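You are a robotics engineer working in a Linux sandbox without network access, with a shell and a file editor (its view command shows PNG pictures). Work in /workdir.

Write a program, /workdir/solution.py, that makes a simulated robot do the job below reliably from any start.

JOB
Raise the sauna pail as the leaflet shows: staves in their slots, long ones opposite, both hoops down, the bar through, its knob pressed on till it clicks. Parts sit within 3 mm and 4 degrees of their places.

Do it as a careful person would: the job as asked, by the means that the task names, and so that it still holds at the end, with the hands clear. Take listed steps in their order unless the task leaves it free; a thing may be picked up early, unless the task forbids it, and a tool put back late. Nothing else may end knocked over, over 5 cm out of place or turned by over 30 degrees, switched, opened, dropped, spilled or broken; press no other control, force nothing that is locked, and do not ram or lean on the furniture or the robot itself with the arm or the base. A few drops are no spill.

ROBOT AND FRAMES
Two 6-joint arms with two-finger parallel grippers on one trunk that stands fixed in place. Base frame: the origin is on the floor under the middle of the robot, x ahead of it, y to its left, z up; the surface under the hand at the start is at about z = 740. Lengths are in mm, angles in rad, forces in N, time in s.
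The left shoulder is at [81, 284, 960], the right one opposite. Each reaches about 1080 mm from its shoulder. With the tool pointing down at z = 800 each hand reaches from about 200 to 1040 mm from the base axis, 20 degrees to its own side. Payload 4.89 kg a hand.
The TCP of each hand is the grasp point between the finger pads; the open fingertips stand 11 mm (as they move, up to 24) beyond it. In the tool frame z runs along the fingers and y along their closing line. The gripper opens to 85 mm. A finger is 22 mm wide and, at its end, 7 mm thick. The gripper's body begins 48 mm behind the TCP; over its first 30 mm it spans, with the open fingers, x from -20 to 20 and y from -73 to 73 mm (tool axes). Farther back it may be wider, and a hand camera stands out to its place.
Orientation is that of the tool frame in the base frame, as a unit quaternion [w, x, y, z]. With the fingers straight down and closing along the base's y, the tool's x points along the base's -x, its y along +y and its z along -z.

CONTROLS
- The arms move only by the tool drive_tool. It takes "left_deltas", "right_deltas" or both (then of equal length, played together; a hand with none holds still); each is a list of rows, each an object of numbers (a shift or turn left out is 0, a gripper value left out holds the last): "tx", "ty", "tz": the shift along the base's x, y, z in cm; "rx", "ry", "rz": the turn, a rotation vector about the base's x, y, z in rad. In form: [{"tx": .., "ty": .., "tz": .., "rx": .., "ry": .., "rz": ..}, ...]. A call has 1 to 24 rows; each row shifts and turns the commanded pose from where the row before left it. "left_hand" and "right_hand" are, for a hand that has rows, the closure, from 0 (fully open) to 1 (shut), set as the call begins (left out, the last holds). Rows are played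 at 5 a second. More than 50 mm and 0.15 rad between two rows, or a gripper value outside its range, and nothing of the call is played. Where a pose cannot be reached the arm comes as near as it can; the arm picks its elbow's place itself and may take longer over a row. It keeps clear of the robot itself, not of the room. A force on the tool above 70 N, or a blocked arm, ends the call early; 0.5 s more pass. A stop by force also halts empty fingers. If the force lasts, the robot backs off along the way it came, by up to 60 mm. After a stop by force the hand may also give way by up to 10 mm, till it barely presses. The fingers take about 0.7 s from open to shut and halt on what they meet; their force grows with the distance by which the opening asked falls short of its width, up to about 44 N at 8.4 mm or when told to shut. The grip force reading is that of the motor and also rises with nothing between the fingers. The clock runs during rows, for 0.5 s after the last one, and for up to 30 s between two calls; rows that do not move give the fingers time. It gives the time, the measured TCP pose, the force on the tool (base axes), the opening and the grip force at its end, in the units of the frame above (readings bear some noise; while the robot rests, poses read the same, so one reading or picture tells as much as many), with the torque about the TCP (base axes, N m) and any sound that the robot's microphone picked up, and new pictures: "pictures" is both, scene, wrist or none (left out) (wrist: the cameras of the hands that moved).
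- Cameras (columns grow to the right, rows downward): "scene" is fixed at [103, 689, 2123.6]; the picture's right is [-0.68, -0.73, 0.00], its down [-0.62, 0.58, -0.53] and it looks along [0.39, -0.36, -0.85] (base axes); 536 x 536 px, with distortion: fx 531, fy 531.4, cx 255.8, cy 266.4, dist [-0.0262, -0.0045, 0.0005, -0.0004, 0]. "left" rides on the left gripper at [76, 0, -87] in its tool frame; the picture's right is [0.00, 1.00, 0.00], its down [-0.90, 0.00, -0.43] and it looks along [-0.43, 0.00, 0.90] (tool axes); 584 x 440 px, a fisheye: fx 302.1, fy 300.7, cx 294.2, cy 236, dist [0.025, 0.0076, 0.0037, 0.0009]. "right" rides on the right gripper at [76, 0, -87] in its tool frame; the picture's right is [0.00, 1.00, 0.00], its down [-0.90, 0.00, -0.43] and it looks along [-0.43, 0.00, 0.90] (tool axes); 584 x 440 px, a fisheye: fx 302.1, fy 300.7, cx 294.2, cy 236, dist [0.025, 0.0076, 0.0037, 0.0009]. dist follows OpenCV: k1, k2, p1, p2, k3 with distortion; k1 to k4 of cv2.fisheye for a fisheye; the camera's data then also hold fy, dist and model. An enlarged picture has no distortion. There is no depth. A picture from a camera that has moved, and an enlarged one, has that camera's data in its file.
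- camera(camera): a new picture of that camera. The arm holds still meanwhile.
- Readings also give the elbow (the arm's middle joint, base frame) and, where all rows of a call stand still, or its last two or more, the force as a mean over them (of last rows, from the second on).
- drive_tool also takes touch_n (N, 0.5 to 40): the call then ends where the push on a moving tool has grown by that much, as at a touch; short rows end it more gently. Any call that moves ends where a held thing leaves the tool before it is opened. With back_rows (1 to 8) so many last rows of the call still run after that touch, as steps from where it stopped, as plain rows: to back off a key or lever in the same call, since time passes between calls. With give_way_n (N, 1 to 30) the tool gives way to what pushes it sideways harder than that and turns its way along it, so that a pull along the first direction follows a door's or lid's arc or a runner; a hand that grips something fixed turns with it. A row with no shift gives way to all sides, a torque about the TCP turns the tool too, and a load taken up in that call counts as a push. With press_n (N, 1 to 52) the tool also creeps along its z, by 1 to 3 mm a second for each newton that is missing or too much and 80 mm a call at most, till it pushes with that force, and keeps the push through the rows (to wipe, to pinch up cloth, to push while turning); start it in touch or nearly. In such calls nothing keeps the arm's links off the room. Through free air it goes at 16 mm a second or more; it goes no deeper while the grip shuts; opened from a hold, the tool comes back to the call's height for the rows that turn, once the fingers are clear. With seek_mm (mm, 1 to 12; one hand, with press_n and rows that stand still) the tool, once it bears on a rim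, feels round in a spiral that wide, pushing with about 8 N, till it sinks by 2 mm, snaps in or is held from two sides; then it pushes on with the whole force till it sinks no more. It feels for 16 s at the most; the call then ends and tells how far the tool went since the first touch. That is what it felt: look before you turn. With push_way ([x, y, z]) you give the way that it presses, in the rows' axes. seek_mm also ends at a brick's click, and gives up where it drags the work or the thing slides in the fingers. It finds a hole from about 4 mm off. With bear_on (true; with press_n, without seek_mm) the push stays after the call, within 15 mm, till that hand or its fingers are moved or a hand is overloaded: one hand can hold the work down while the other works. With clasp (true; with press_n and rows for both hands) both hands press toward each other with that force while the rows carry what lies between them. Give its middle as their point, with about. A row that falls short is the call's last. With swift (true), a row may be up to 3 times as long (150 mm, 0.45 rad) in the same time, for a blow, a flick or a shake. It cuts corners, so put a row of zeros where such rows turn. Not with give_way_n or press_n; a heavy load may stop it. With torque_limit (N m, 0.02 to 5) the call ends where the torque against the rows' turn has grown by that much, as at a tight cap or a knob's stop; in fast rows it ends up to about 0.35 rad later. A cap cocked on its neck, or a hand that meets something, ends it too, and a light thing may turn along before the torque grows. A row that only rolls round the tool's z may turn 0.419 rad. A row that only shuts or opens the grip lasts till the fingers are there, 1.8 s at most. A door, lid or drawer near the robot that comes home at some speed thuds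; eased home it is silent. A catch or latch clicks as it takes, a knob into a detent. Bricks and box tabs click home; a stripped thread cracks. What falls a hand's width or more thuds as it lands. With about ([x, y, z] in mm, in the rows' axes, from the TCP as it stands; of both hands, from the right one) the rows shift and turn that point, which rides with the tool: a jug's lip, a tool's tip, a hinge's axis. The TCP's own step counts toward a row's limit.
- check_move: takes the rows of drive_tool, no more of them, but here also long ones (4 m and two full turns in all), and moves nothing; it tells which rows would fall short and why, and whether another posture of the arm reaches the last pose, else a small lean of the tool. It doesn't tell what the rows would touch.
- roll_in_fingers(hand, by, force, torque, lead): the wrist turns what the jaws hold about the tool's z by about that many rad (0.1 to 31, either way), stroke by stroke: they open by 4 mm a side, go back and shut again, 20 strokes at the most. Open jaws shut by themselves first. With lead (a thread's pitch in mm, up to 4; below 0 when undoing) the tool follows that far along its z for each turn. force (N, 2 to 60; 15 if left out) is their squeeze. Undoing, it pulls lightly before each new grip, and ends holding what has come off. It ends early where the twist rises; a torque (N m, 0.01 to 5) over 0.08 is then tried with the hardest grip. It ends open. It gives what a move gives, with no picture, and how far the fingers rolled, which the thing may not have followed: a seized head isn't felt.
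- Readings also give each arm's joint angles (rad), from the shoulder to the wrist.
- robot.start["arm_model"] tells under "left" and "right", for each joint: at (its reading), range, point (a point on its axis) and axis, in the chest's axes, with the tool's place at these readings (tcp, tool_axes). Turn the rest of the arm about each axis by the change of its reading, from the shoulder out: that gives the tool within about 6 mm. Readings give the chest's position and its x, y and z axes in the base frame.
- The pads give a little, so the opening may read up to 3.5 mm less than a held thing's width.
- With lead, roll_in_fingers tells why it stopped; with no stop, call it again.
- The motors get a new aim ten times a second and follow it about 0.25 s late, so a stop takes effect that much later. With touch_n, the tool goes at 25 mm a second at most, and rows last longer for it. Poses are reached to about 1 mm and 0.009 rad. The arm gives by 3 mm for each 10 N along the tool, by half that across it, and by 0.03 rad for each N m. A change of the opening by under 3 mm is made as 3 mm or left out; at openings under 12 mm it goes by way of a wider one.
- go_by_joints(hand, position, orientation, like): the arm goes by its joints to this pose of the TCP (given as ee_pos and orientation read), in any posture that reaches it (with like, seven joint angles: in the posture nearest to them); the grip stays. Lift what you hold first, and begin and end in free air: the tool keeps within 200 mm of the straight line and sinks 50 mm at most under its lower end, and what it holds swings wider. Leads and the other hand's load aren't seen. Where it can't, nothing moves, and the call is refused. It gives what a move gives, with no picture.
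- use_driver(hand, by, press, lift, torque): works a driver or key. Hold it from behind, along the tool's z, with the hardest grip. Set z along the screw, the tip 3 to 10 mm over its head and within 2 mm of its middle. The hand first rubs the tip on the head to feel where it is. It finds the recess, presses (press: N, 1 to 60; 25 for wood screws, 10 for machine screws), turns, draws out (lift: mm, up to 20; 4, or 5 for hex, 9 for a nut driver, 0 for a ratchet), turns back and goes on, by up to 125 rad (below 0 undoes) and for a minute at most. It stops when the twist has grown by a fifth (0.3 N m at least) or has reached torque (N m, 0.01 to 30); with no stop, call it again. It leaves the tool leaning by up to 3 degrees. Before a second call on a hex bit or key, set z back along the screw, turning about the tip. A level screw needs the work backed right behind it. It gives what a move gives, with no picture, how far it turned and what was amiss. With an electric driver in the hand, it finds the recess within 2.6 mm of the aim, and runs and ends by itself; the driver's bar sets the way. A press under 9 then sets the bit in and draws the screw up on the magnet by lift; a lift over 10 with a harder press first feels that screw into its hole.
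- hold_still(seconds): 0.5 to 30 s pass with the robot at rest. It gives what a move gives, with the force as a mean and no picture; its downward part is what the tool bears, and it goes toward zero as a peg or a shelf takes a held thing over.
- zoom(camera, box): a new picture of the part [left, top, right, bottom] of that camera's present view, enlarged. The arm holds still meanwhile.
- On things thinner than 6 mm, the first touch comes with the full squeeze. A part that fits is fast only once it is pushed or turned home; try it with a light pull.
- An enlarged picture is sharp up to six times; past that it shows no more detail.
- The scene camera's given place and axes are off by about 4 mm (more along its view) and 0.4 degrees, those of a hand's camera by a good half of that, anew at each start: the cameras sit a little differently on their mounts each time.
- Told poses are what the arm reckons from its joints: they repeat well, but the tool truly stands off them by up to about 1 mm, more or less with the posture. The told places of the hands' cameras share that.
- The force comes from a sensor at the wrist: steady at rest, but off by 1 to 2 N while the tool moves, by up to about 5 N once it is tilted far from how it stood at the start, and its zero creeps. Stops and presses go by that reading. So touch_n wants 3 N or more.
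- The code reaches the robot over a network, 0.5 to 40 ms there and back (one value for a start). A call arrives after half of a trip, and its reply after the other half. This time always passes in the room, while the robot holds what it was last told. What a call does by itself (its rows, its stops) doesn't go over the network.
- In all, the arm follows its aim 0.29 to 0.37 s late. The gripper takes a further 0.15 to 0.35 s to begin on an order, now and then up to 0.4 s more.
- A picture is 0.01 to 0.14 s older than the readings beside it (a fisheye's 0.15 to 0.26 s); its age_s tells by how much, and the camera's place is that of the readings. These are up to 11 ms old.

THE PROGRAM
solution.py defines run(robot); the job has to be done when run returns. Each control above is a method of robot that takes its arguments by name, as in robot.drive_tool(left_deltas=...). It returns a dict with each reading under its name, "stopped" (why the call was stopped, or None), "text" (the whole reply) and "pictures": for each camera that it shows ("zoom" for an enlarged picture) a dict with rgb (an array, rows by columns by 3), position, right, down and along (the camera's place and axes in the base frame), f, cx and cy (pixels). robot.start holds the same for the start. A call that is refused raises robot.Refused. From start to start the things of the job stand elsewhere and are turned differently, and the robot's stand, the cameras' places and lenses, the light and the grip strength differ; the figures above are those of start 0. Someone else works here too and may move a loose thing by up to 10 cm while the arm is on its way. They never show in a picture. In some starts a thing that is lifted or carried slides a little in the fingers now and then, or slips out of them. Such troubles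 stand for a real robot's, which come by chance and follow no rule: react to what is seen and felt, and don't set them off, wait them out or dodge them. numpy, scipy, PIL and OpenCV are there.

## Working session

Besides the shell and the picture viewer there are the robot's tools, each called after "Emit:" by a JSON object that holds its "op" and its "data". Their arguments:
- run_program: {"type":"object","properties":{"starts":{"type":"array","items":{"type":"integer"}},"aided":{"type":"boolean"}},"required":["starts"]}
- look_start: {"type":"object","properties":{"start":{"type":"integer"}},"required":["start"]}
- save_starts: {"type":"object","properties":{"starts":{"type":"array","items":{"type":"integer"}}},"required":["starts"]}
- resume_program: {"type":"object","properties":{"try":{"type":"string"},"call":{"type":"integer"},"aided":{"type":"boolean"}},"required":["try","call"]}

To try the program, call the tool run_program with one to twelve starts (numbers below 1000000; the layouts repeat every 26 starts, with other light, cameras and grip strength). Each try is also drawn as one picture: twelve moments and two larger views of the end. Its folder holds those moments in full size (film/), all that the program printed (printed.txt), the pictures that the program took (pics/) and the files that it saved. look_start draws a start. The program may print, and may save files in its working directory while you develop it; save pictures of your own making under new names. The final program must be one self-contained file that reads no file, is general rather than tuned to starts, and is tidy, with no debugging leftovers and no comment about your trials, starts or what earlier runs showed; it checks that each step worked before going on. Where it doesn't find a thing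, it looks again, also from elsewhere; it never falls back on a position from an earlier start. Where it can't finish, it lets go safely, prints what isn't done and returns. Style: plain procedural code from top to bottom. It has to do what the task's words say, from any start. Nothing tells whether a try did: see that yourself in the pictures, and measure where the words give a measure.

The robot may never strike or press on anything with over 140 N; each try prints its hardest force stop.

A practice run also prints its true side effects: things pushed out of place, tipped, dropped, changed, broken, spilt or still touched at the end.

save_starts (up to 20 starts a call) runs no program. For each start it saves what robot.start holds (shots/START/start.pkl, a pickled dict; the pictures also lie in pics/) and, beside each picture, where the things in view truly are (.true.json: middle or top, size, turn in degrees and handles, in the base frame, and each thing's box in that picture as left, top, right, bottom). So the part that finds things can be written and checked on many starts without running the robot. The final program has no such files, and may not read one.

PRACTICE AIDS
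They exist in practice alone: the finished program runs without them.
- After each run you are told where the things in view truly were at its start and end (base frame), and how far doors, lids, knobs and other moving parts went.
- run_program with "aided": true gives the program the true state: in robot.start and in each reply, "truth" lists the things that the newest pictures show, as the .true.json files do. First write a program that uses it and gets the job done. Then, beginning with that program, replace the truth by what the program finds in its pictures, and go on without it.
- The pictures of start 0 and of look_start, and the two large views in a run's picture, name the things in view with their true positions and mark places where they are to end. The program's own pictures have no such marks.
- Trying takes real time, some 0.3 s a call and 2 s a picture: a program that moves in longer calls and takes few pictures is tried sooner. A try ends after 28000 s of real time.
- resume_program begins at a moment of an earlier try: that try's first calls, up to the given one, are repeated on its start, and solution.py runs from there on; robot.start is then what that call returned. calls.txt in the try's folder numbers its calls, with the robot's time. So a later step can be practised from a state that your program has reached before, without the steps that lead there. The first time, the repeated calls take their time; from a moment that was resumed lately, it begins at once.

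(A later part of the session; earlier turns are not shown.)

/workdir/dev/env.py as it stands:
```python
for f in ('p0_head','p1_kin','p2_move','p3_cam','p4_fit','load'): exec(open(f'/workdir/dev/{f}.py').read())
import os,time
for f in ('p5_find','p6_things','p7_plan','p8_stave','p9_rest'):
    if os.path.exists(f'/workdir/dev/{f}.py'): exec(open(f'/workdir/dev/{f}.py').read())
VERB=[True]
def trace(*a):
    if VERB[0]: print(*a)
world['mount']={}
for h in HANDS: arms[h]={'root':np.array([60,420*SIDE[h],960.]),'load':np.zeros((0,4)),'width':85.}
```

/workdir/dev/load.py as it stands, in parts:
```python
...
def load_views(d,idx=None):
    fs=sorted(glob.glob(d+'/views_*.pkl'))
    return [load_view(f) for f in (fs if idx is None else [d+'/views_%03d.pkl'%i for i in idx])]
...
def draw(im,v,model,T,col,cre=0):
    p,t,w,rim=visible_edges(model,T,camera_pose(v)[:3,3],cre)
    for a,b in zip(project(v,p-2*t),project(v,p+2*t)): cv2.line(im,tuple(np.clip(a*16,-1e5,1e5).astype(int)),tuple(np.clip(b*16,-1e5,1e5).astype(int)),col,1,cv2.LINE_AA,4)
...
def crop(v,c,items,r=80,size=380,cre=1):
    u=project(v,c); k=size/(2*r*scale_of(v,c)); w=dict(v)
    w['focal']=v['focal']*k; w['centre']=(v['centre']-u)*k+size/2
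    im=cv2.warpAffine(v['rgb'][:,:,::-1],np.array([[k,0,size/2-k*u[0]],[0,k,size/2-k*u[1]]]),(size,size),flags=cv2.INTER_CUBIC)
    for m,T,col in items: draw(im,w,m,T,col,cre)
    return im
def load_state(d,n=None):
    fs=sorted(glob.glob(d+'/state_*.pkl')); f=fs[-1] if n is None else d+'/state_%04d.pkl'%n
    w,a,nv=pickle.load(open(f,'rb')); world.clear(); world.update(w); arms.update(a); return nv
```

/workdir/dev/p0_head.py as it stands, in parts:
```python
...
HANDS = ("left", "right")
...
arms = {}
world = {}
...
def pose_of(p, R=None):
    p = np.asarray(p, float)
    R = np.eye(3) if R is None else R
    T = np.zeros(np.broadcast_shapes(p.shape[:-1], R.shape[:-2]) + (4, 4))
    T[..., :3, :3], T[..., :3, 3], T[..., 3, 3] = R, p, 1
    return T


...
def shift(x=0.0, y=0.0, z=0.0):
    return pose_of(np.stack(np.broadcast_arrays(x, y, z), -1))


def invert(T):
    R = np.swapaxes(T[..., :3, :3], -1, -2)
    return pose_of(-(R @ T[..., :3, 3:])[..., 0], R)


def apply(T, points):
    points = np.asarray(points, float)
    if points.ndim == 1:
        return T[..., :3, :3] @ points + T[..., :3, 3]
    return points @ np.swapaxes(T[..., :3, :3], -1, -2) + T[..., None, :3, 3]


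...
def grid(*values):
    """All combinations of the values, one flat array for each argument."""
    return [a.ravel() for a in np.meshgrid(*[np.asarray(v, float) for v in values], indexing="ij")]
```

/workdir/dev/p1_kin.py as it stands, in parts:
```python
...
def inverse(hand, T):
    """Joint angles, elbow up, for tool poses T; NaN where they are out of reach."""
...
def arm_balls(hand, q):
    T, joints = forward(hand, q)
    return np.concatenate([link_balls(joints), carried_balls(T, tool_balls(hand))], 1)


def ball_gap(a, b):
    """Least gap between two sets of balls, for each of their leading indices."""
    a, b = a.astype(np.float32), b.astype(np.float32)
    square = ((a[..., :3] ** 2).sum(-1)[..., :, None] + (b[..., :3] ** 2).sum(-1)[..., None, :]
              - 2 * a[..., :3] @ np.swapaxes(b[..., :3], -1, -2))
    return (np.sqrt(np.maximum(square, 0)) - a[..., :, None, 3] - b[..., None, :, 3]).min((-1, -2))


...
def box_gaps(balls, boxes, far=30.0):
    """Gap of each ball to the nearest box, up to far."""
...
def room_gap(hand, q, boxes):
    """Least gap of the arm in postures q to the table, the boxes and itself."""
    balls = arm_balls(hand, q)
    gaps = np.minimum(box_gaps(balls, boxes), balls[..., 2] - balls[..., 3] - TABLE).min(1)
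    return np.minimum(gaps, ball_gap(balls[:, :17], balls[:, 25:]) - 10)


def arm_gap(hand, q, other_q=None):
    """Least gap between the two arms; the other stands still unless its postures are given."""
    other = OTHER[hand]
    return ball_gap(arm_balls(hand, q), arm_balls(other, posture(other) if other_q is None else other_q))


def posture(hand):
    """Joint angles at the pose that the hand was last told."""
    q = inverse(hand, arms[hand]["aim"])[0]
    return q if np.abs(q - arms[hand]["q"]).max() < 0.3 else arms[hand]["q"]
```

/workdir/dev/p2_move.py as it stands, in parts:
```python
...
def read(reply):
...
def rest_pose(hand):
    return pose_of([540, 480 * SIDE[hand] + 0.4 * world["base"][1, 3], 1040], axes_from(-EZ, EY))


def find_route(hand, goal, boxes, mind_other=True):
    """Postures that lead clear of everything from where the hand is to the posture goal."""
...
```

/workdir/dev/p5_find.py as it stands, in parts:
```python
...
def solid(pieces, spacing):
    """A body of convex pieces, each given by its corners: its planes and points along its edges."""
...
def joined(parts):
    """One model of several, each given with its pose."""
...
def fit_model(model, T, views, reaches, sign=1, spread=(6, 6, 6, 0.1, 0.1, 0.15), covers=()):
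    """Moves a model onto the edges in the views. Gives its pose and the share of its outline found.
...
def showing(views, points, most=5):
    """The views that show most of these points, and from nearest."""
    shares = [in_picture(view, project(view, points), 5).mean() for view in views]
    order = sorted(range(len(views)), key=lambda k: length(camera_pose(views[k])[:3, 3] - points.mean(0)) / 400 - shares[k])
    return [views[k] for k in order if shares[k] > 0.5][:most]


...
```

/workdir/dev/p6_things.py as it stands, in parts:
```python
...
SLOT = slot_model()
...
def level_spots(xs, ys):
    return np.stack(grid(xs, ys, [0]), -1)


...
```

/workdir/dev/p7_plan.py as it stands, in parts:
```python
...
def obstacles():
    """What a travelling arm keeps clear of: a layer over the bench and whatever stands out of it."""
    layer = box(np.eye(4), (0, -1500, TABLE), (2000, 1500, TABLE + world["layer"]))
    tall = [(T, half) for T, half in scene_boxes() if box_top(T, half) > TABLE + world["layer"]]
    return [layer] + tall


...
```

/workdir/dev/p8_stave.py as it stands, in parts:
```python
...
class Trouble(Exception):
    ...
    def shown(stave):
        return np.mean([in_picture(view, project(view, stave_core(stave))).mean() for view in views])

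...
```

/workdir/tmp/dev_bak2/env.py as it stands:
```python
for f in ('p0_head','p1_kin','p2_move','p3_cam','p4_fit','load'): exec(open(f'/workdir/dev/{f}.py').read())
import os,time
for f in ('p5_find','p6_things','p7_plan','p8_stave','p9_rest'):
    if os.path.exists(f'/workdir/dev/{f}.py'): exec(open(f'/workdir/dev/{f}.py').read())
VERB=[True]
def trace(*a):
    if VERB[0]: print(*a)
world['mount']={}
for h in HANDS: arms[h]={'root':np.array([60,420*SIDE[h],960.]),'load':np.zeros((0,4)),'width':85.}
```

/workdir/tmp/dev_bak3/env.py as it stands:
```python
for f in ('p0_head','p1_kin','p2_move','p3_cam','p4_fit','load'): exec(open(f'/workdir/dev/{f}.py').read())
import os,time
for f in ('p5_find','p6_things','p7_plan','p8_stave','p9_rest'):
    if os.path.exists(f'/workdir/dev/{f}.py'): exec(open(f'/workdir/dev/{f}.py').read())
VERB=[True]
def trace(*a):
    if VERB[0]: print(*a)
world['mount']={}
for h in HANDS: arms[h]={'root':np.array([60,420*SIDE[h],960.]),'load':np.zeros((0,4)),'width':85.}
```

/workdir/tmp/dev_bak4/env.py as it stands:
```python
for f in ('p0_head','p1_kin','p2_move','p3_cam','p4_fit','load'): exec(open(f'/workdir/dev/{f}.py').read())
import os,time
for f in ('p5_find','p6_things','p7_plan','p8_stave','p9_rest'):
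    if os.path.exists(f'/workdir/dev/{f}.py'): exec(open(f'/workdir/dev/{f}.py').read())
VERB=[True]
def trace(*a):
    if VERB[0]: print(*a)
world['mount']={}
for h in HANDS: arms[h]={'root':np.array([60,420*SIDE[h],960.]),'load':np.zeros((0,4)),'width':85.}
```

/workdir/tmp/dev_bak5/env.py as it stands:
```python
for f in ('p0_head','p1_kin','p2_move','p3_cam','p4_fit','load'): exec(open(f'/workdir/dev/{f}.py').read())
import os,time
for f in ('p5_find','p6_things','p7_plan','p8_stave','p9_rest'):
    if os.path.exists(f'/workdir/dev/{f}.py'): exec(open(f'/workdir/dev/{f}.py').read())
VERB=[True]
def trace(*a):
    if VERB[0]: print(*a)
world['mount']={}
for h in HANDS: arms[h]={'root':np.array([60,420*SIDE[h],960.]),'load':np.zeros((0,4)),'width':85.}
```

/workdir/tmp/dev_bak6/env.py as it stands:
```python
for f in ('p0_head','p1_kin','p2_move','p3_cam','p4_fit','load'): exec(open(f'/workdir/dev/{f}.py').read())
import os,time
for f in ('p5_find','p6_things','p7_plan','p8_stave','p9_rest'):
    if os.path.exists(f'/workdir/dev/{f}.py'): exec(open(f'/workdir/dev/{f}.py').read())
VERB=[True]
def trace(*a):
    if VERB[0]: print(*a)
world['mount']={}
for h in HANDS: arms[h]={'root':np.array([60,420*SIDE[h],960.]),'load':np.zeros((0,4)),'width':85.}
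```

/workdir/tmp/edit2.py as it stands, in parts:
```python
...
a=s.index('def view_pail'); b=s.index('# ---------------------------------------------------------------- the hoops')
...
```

```bash
cd /workdir; echo 60; sed -n 70,76p runs/024_start60/log.txt | cut -c1-250; echo; sed -n 98,118p runs/024_start60/log.txt | cut -c1-250; echo;  sed -n 247,274p runs/024_start60/log.txt | grep -v trim| cut -c1-250
```

```text
60
[ 254.3| 525|  58] === slot 3 short calls 155
[ 266.5| 539|  61] look right [927.31 -98.92] views 61 left 15 [('s', 928.0, -99.0, 747.0, 0.88), ('s', 897.0, 21.0, 747.0, 0.8), ('s', 875.0, -44.0, 805.0, 0.51)]
[ 266.5| 540|  62] pick right short [875.43 -43.76 804.64] 0.8 (np.float64(8.0), array([12.,  0.]), np.float64(12.0)) 32.0
[ 275.5| 547|  62]    check view 64 0.33 [-0.43 -0.28 -0.02]
[ 275.5| 547|  62] TROUBLE the part isn't where it was
[ 284.6| 559|  66] look right [875.43 -43.76] views 65 left 14 [('s', 897.0, 22.0, 748.0, 0.83), ('s', 941.0, 120.0, 748.0, 0.8), ('s', 928.0, -99.0, 748.0, 0.85), ('s', 846.0, 129.0, 770.0, 0.81)]
[ 284.6| 560|  66] pick right short [927.89 -98.91 747.85] 0.9 (np.float64(48.0), array([12.,  0.]), np.float64(5.0)) 55.0

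[ 390.6| 679|  71]       trim [-0.93 -0.14  0.  ] [-0.7 -1.   0.1]
[ 391.7| 680|  71]       trim [0.57 0.16 0.  ] [-0.7 -0.6 -0.1]
[ 393.4| 682|  71]    seat 13 (0.0, 0.0) lag [-0.85  0.49  0.  ] at [-0.15 -0.13 -0.96] force [-0.12 -0.82  5.2 ] 10.5
[ 398.8| 688|  72]    stands 13 views 83 0.7 [-0.02 -0.79 -0.12]
[ 398.8| 688|  72] === slot 2 short calls 244
[ 406.6| 699|  75] travel failed {'right': array([785.6 , 116.03, 937.4 ])} {'right': array([0.56, 1.11, 0.43, 1.66, 1.84, 2.46])} 248
[ 406.6| 700|  76] look right [846.04 129.08] views 85 left 12 [('s', 846.0, 129.0, 769.0, 0.9), ('s', 940.0, 120.0, 751.0, 0.73)]
[ 406.6| 701|  77] pick right short [846.02 129.01 769.27] 1.4 (np.float64(28.0), array([-12.,   0.]), np.float64(5.0)) 55.0
[ 406.6| 703|  78] travel failed {'right': array([845.82,  98.44, 876.21])} {'right': array([ 0.39,  1.3 ,  0.19,  1.6 ,  1.38, -1.22])} 248
[ 406.6| 703|  78] TROUBLE the arms found no way
[ 413.7| 710|  80] travel failed {'left': array([ 790.65,   21.34, 1038.44])} {'left': array([ 0.46,  0.86,  0.67,  1.62,  2.  , -2.75])} 250
[ 413.7| 714|  82] travel failed {'left': array([ 684.15,  139.58, 1029.73])} {'left': array([ 0.23,  0.29,  1.71,  2.44,  1.59, -2.49])} 250
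[ 413.7| 716|  84] travel failed {'left': array([ 866.75,  196.4 , 1055.05])} {'left': array([ 0.05,  0.88,  0.53,  1.43,  1.38, -2.71])} 250
[ 413.7| 716|  84] TROUBLE no place to look from
[ 421.4| 725|  87] travel failed {'left': array([ 540.,  460., 1040.]), 'right': array([ 540., -500., 1040.])} {'left': array([-0.37, -0.04,  1.87,  1.84,  1.57, -0.37]), 'right': array([-0.44, -0.02,  1.86,  1.84,  1.57, -0.44])} 252
[ 432.4| 738|  89] look right [ 922.85 -247.55] views 87 left 12 [('s', 923.0, -248.0, 747.0, 0.85)]
[ 432.4| 739|  90] pick right short [ 922.95 -247.81  746.95] 1.0 (np.float64(58.0), array([0., 0.]), np.float64(5.0)) 55.0
[ 441.2| 745|  90]    check view 90 0.9 [-0.11 -0.05 -0.25]
[ 447.5| 749|  90]    shut 33.9 [-0.9 -0.7  0.8]
[ 450.2| 752|  90] meet right [ 769.84 -280.    914.05] [ 0.19  0.57 -0.8 ] [ 0.71 -0.65 -0.28] grasp [ -1.5    1.69 105.  ] [ 0.   -0.14 -0.99] 11.0
[ 455.8| 759|  91] held right left views 91 short 0.86 [ 0.33 -0.44  1.22] [-0.27 -0.18  2.62] w 33.5 [0.89 0.59 0.52 0.45]

[1006.2|1385| 116] === slot 9 short calls 629
[1015.1|1396| 117] look left [939.8  120.29] views 187 left 2 [('s', 902.0, 108.0, 747.0, 0.83), ('s', 845.0, 131.0, 774.0, 0.61)]
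[1015.1|1396| 118] pick left short [901.52 107.74 747.16] 3.9 (np.float64(8.0), array([0., 0.]), np.float64(1.5)) 55.0
[1023.2|1403| 118]    check view 190 0.84 [ 0.38 -0.17 -0.37]
[1027.1|1406| 118]    touched left left 11.6 [0.2 0.3 0.1]
[1027.1|1406| 118] TROUBLE the fingers met something on their way down
[1041.0|1420| 120] look left [901.52 107.74] views 191 left 2 [('s', 845.0, 129.0, 768.0, 0.87), ('s', 902.0, 108.0, 746.0, 0.81)]
[1041.0|1420| 120] pick left short [844.96 129.3  768.4 ] 1.1 (np.float64(48.0), array([0., 0.]), np.float64(3.5)) 55.0
[1047.8|1426| 121]    check view 194 0.95 [ 0.6  -0.56  0.09]
[1054.1|1431| 121]    shut 33.5 [0.8 0.7 0.7]
[1056.8|1435| 121] meet left [769.84 180.   914.05] [-0.16 -0.78 -0.61] [ 0.58  0.43 -0.69] grasp [ -1.5   0.  104. ] [ 0.  0. -1.] 11.0
[1062.0|1442| 121] held left right views 195 short 0.85 [-0.17 -0.12 -0.8 ] [-0.07 -0.32  0.17] w 33.5 [0.88 0.51 0.51 0.47]
[1067.2|1448| 121]    taken 10.5 [-1.3 -6.   1.7] [-0.1  4.3 -1. ]
[1078.0|1463| 121] held right right views 197 short 0.8 [1.16 0.5  0.61] [ 0.33 -0.33  0.  ] w 10.5 [1.17 0.63 0.51 0.55]
[1088.8|1474| 121]    seat 9 (0.0, 0.0) lag [ 0.62 -0.44  0.  ] at [0.72 0.21 0.49] force [2.28 0.03 0.1 ] 10.5
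[1093.7|1482| 122]    stands 9 views 199 0.74 [-0.02 -0.3  -1.74]
[1093.7|1482| 122] === slot 8 short calls 681
[1102.4|1491| 123] look left [901.6  108.18] views 201 left 1 [('s', 901.0, 108.0, 748.0, 0.83)]
[1102.4|1491| 123] pick left short [901.49 108.06 747.57] 1.1 (np.float64(28.0), array([0., 0.]), np.float64(6.1)) 55.0
[1109.6|1497| 123]    check view 204 0.86 [ 0.68 -0.88 -0.44]
[1113.3|1500| 123]    touched left left 16.3 [0.5 0.4 0. ]
[1113.3|1500| 123] TROUBLE the fingers met something on their way down
[1126.9|1514| 125] look left [901.49 108.06] views 205 left 1 [('s', 902.0, 108.0, 747.0, 0.82)]
[1126.9|1514| 126] drag left [901.54 109.8  778.25] [ 0.  0. -1.] [23.29 86.93  0.  ] 1.7
[1137.0|1522| 126]    touched left left 6.4 [0.2 0.3 0.4]
[1141.5|1527| 126]    dragged [923.1 195.1 777.5] [-0.2 -3.9  7.8]
```

```bash
cd /workdir; ls runs/024_start60/state_02*; cat > tmp/tf.py <<'E'
exec(open('/workdir/dev/env.py').read())
for n in (248,250,252):
    load_state('/workdir/runs/024_start60',n)
    boxes=obstacles(); print(n,{h:(arms[h]['pose'][:3,3],posture(h),room_gap(h,posture(h),boxes)) for h in HANDS},arm_gap('left',posture('left')))
    for h,T in world['goals'].items():
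        q=inverse(h,T)[0]; print('  goal',h,T[:3,3],q,room_gap(h,q,boxes),arm_gap(h,q),find_route(h,q,boxes) is not None,find_route(h,q,boxes,False) is not None)
    for h in HANDS:
        q=inverse(h,rest_pose(h))[0]; print('  rest',h,arm_gap(h,q),find_route(h,q,boxes) is not None,find_route(h,q,boxes,False) is not None)
        b=arm_balls(h,posture(h)); g=box_gaps(b,boxes)[0]; print('   least',g.argmin(),b[0,g.argmin()],g.min(), 'self',ball_gap(b[:,:17],b[:,25:]))
E
python3 tmp/tf.py
```

```text
runs/024_start60/state_0205.pkl
runs/024_start60/state_0244.pkl
runs/024_start60/state_0248.pkl
runs/024_start60/state_0250.pkl
runs/024_start60/state_0252.pkl
runs/024_start60/state_0291.pkl
248 {'left': (array([678.3, -48.6, 972. ]), array([ 0.29,  0.67,  1.81,  3.54,  0.97, -2.57]), array([30.])), 'right': (array([837.8,  42.6, 931.2]), array([0.34, 0.92, 0.89, 2.12, 1.38, 1.16]), array([16.73]))} [29.35]
  goal right [845.82  98.44 876.21] [ 0.39  1.3   0.19  1.6   1.38 -1.22] [26.31] [-2.69] True True
  rest left [358.63] False True
   least 0 [ 20.32 287.7  960.    66.  ] 30.0 self [47.96]
  rest right [360.21] False True
   least 70 [808.84  16.25 902.58  13.  ] 16.726859206589484 self [115.47]
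250 {'left': (array([678.3, -48.6, 972. ]), array([ 0.29,  0.67,  1.81,  3.54,  0.97, -2.57]), array([30.])), 'right': (array([837.8,  42.6, 931.1]), array([0.34, 0.92, 0.89, 2.12, 1.38, 1.16]), array([16.73]))} [29.35]
  goal left [ 866.75  196.4  1055.05] [ 0.05  0.88  0.53  1.43  1.38 -2.71] [30.] [68.68] False True
  rest left [358.63] False True
   least 0 [ 20.32 287.7  960.    66.  ] 30.0 self [47.96]
  rest right [360.21] False True
   least 70 [808.84  16.25 902.58  13.  ] 16.726859206589484 self [115.47]
252 {'left': (array([678.3, -48.6, 972. ]), array([ 0.29,  0.67,  1.81,  3.54,  0.97, -2.57]), array([30.])), 'right': (array([837.8,  42.5, 931.1]), array([0.34, 0.92, 0.89, 2.12, 1.38, 1.16]), array([16.73]))} [29.35]
  goal left [ 540.  460. 1040.] [-0.37 -0.04  1.87  1.84  1.57 -0.37] [30.] [358.63] False True
  goal right [ 540. -500. 1040.] [-0.44 -0.02  1.86  1.84  1.57 -0.44] [30.] [360.21] False True
  rest left [358.63] False True
   least 0 [ 20.32 287.7  960.    66.  ] 30.0 self [47.96]
  rest right [360.21] False True
   least 70 [808.84  16.25 902.58  13.  ] 16.726859206589484 self [115.47]
```

```bash
cd /workdir; python3 - <<'E'
import glob,re,collections
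rows=[]
for f in glob.glob('runs/018*/log.txt')+glob.glob('runs/020*/log.txt')+glob.glob('runs/024*/log.txt'):
    L=open(f).read().split('\n')
    for i,l in enumerate(L):
        if 'check view' in l:
            g=float(l.split('check view')[1].split()[1]); kind=[x for x in L[max(0,i-4):i] if '] pick ' in x]
            kind=kind[-1].split('] pick ')[1].split()[1] if kind else '?'
            nxt=' '.join(L[i+1:i+5]); t=re.search(r'TROUBLE ([a-z \']{0,22})',nxt)
            rows.append((g,kind,t.group(1) if t else 'ok',f[5:16]))
for r in sorted(rows):
    if r[0]<0.66: print(r)
print(len(rows)); print(collections.Counter((r[2]) for r in rows))
E
```

```text
(0.14, 'long', "the part isn't where i", '024_start53')
(0.16, 'short', "the part isn't where i", '018_start29')
(0.33, 'short', "the part isn't where i", '024_start60')
(0.4, 'long', "the part didn't stay i", '018_start36')
(0.4, 'short', "the part didn't stay i", '024_start55')
(0.52, 'short', "the part didn't stay i", '024_start57')
(0.56, 'bar', 'ok', '018_start29')
(0.56, 'bar', 'ok', '020_start41')
(0.59, 'bar', 'ok', '024_start61')
(0.6, 'bar', 'ok', '020_start45')
(0.6, 'bar', 'ok', '020_start48')
(0.61, 'bar', 'ok', '020_start38')
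(0.62, 'bar', 'ok', '018_start31')
(0.62, 'bar', 'ok', '020_start39')
(0.62, 'bar', 'ok', '024_start53')
(0.62, 'short', 'ok', '020_start49')
(0.63, 'bar', 'ok', '018_start34')
(0.63, 'bar', 'ok', '020_start46')
(0.63, 'bar', 'ok', '024_start51')
(0.63, 'bar', 'ok', '024_start57')
(0.64, 'bar', 'ok', '020_start40')
(0.64, 'bar', 'ok', '020_start42')
(0.64, 'bar', 'ok', '020_start44')
(0.64, 'bar', 'ok', '020_start47')
(0.64, 'bar', 'ok', '024_start56')
(0.64, 'bar', 'ok', '024_start58')
(0.65, 'bar', 'ok', '018_start26')
(0.65, 'bar', 'ok', '018_start27')
(0.65, 'bar', 'ok', '024_start55')
(0.65, 'bar', 'ok', '024_start60')
(0.65, 'short', 'ok', '018_start27')
637
Counter({'ok': 591, "the part didn't stay i": 26, 'the fingers met someth': 13, "the part isn't where i": 3, 'the arms found no way': 3, 'the part slipped out o': 1})
```

```bash
cd /workdir; cat > tmp/rk.py <<'E'
exec(open('/workdir/dev/env.py').read())
VERB[0]=False
RACK=joined([(SLOT,pose_of(p)) for p in level_spots([-30,30],[-99,-33,33,99])])
ims=[]
for s in (58,60,55,61,53,51):
    d=f'/workdir/runs/024_start{s}'; load_state(d,int(sorted(glob.glob(d+'/state_*.pkl'))[0][-8:-4]))
    V=load_views(d,range(13,37))
    for R,half in world['racks']:
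        T=R@shift(z=20); vs=showing(V,apply(T,RACK['corners']),6)
        F,g=fit_model(RACK,T,vs,(4,2.5,1.5,1.0),0,(3,3,0.5,0.001,0.001,0.03))
        D=invert(T)@F; print(s,len(vs),round(g,2),D[:3,3],np.degrees(D[1,0]).round(1),(F[:3,3]-world['base'][:3,3]),np.degrees(np.arctan2(F[1,0],F[0,0])).round(1))
        if s in(58,60):
            B=solid([np.stack(grid([-51,51],[-131,131],[-22,0]),-1)],8)
            ims+=[crop(v,F[:3,3],[(B,F,(255,255,0)),(RACK,F,(0,255,0))],150,400) for v in vs[:2]]
cv2.imwrite('tmp/a.png',np.vstack([np.hstack(ims[:4]),np.hstack(ims[4:8])]))
E
python3 tmp/rk.py
```

```text
58 6 0.86 [ 0.65 -1.27 -0.27] -0.1 [ 74.65 290.73  -2.14] -0.1
58 6 0.86 [ 0.55 -0.52 -2.51] -0.1 [  74.55 -290.52   -4.38] -0.1
60 6 0.9 [ 0.91  0.32 -0.79] -0.1 [  74.91 -289.68   -2.84] -0.1
60 6 0.75 [-1.72 -0.07 -0.54] 0.2 [ 74.28 289.93  -2.59] 0.2
55 6 0.87 [ 0.61 -0.33 -0.75] -0.0 [  74.61 -290.33   -2.74] -0.0
55 6 0.83 [ 0.97  0.01 -0.59] -0.1 [ 74.97 290.01  -2.58] -0.1
61 6 0.88 [ 0.62 -0.31 -0.2 ] 0.1 [ 74.62 289.69  -2.22] 0.1
61 6 0.85 [0.75 0.34 0.86] 0.0 [  74.75 -289.66   -1.16] 0.0
53 6 0.81 [ 1.07 -0.59  1.64] -0.1 [ 75.07 289.41  -0.31] -0.1
53 6 0.68 [-0.35  0.09 -1.05] 0.0 [  75.65 -289.91   -3.  ] 0.0
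51 6 0.93 [ 1.19 -0.12 -0.91] 0.1 [  75.19 -290.12   -2.83] 0.1
51 6 0.87 [ 0.26 -0.51 -0.19] 0.1 [ 74.26 289.49  -2.11] 0.1
```

View /workdir/tmp/a.png

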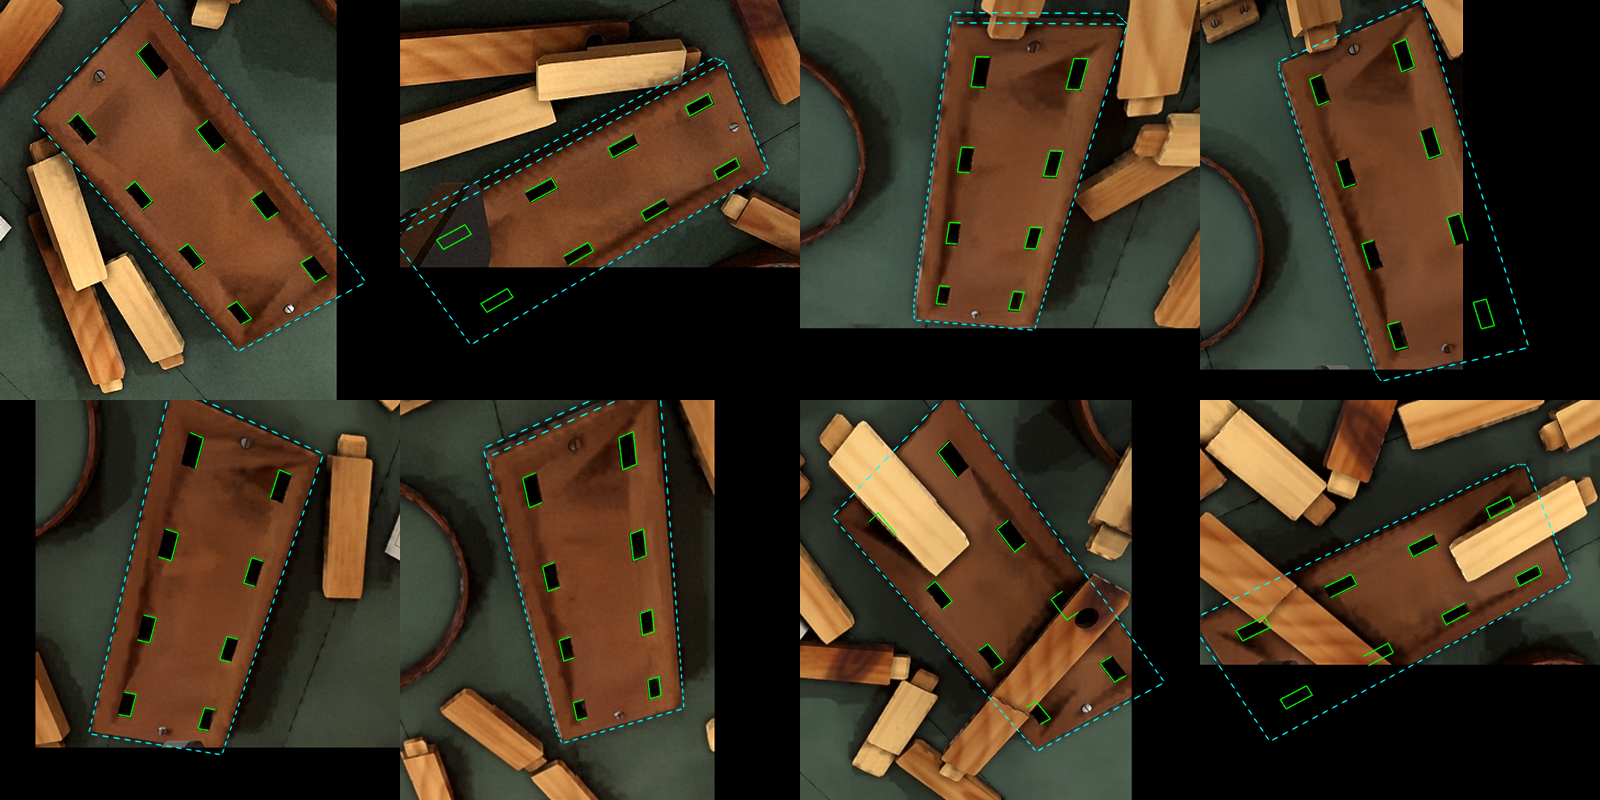

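```bash
cd /workdir; python3 - <<'E'
exec(open('/workdir/dev/env.py').read())
a=load_views('/workdir/runs/024_start60',[190,204,205,206]); b=load_views('/workdir/runs/024_start58',[54,55,62,63])
for v in a+b:
    h=v['camera']; A=v['arms'][h]; print(v['n'],h,A['pose'][:3,3],A['pose'][:3,2],A['pose'][:3,1],A['q'],A['width'])
ims=[cv2.resize(shown(v),(380,380)) for v in a+b]
cv2.imwrite('tmp/a.png',np.vstack([np.hstack(ims[i:i+4]) for i in (0,4)]))
E
```

```text
190 left [898.4  67.9 828.5] [ 0.06  0.   -1.  ] [1.   0.01 0.06] [ 0.26  1.2   0.49  1.75  1.59 -1.31] 55.4
204 left [899.6  89.2 825.3] [ 0.04  0.   -1.  ] [ 1.   -0.    0.04] [ 0.23  1.2   0.5   1.73  1.58 -1.34] 55.4
205 left [ 808.    12.4 1041. ] [ 0.19  0.32 -0.93] [ 0.   -0.95 -0.32] [ 0.45  1.    0.39  1.42  1.95 -2.73] 85.0
206 left [ 796.8   81.7 1056.1] [ 0.32 -0.02 -0.95] [0.95 0.05 0.32] [ 0.29  0.61  1.11  2.04  1.64 -1.25] 85.0
54 left [688.9  22.7 826.8] [-0.03  0.04 -1.  ] [-0.55  0.84  0.05] [0.39 0.79 1.29 2.02 1.6  0.97] 46.4
55 left [ 667.9  -36.4 1070.8] [ 0.06  0.25 -0.97] [-0.92  0.39  0.05] [0.55 0.74 0.73 1.38 1.82 1.72] 85.1
62 left [863.1 105.9 828.9] [ 0.15 -0.3  -0.94] [ 0.88 -0.39  0.26] [ 0.14  0.94  1.09  2.23  1.29 -1.84] 46.4
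63 left [ 821.4   10.4 1050.8] [ 0.2   0.18 -0.96] [-0.71 -0.65 -0.27] [0.41 0.96 0.43 1.51 1.82 2.71] 85.1
```

View /workdir/tmp/a.png

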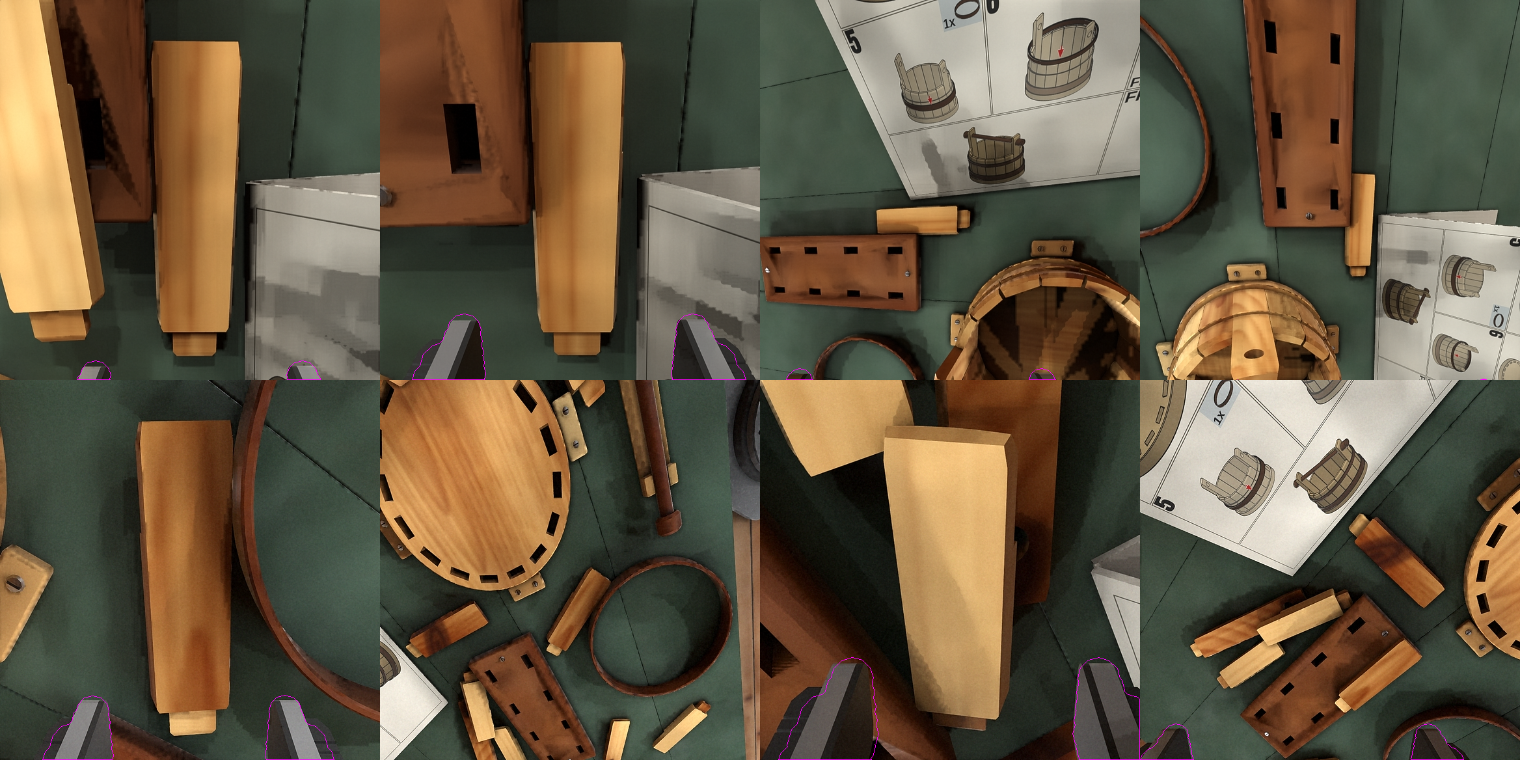

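```bash
cd /workdir; grep -h "easel" runs/024_start*/log.txt | cut -c1-100; python3 - <<'E'
exec(open('/workdir/dev/env.py').read())
ims=[]
for s,n,idx in((60,681,[204,205,206]),(58,116,[62,63,65])):
    load_state(f'/workdir/runs/024_start{s}',n)
    T,half=world['easel'][0]; B=solid([np.stack(grid([-1,1],[-1,1],[-1,1]),-1)*half],8)
    for v in load_views(f'/workdir/runs/024_start{s}',idx):
        im=shown(v); draw(im,v,B,T,(0,0,255),1); ims.append(cv2.resize(im,(480,480)))
cv2.imwrite('tmp/a.png',np.vstack([np.hstack(ims[i:i+3]) for i in (0,3)]))
E
```

```text
[  67.8|  84|   8] easel 0.79 [236.   -28.   -23.61] 0.0
[  69.2|  91|   8] easel 0.8 [232.     8.   -23.92] -0.0697564737441253
[1162.7|1558| 115] easel 0.63 [234.     8.   -23.92] -0.08715574274765818
[  67.1|  94|   8] easel 0.77 [214.   -54.   -24.04] 0.03489949670250097
[  68.0| 104|   8] easel 0.79 [238.    -6.   -23.95] -0.08715574274765818
[  68.7| 104|   7] easel 0.82 [236.    22.   -23.92] 0.0
[  70.0|  99|   8] easel 0.73 [208.   -58.   -23.99] -0.01745240643728351
[  68.2|  80|   7] easel 0.79 [202.    -0.   -23.92] 0.0
[1542.1|2095| 138] easel 0.69 [202.    -4.   -23.92] 0.0
[  70.1|  94|   8] easel 0.77 [232.   -10.   -24.03] -0.13917310096006544
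[ 577.4| 899|  90] easel 0.79 [232.   -12.   -24.03] -0.13917310096006544
[  71.1| 101|   8] easel 0.74 [202.    -0.   -23.86] 0.0
[ 310.3| 593|  72] easel 0.79 [204.    -4.   -23.86] 0.0
[ 377.9| 707| 117] easel 0.77 [202.     4.   -23.86] 0.0
[1434.0|1995| 218] easel 0.68 [202.    -2.   -23.86] 0.0
[  69.7|  88|   8] easel 0.63 [208.    64.   -23.86] 0.0
[  69.7| 104|   7] easel 0.74 [204.    -0.   -24.05] 0.0
[  69.4| 104|   8] easel 0.79 [230.     4.   -24.02] -0.08715574274765818
[1024.8|1443| 107] easel 0.76 [230.     2.   -24.02] -0.08715574274765818
```

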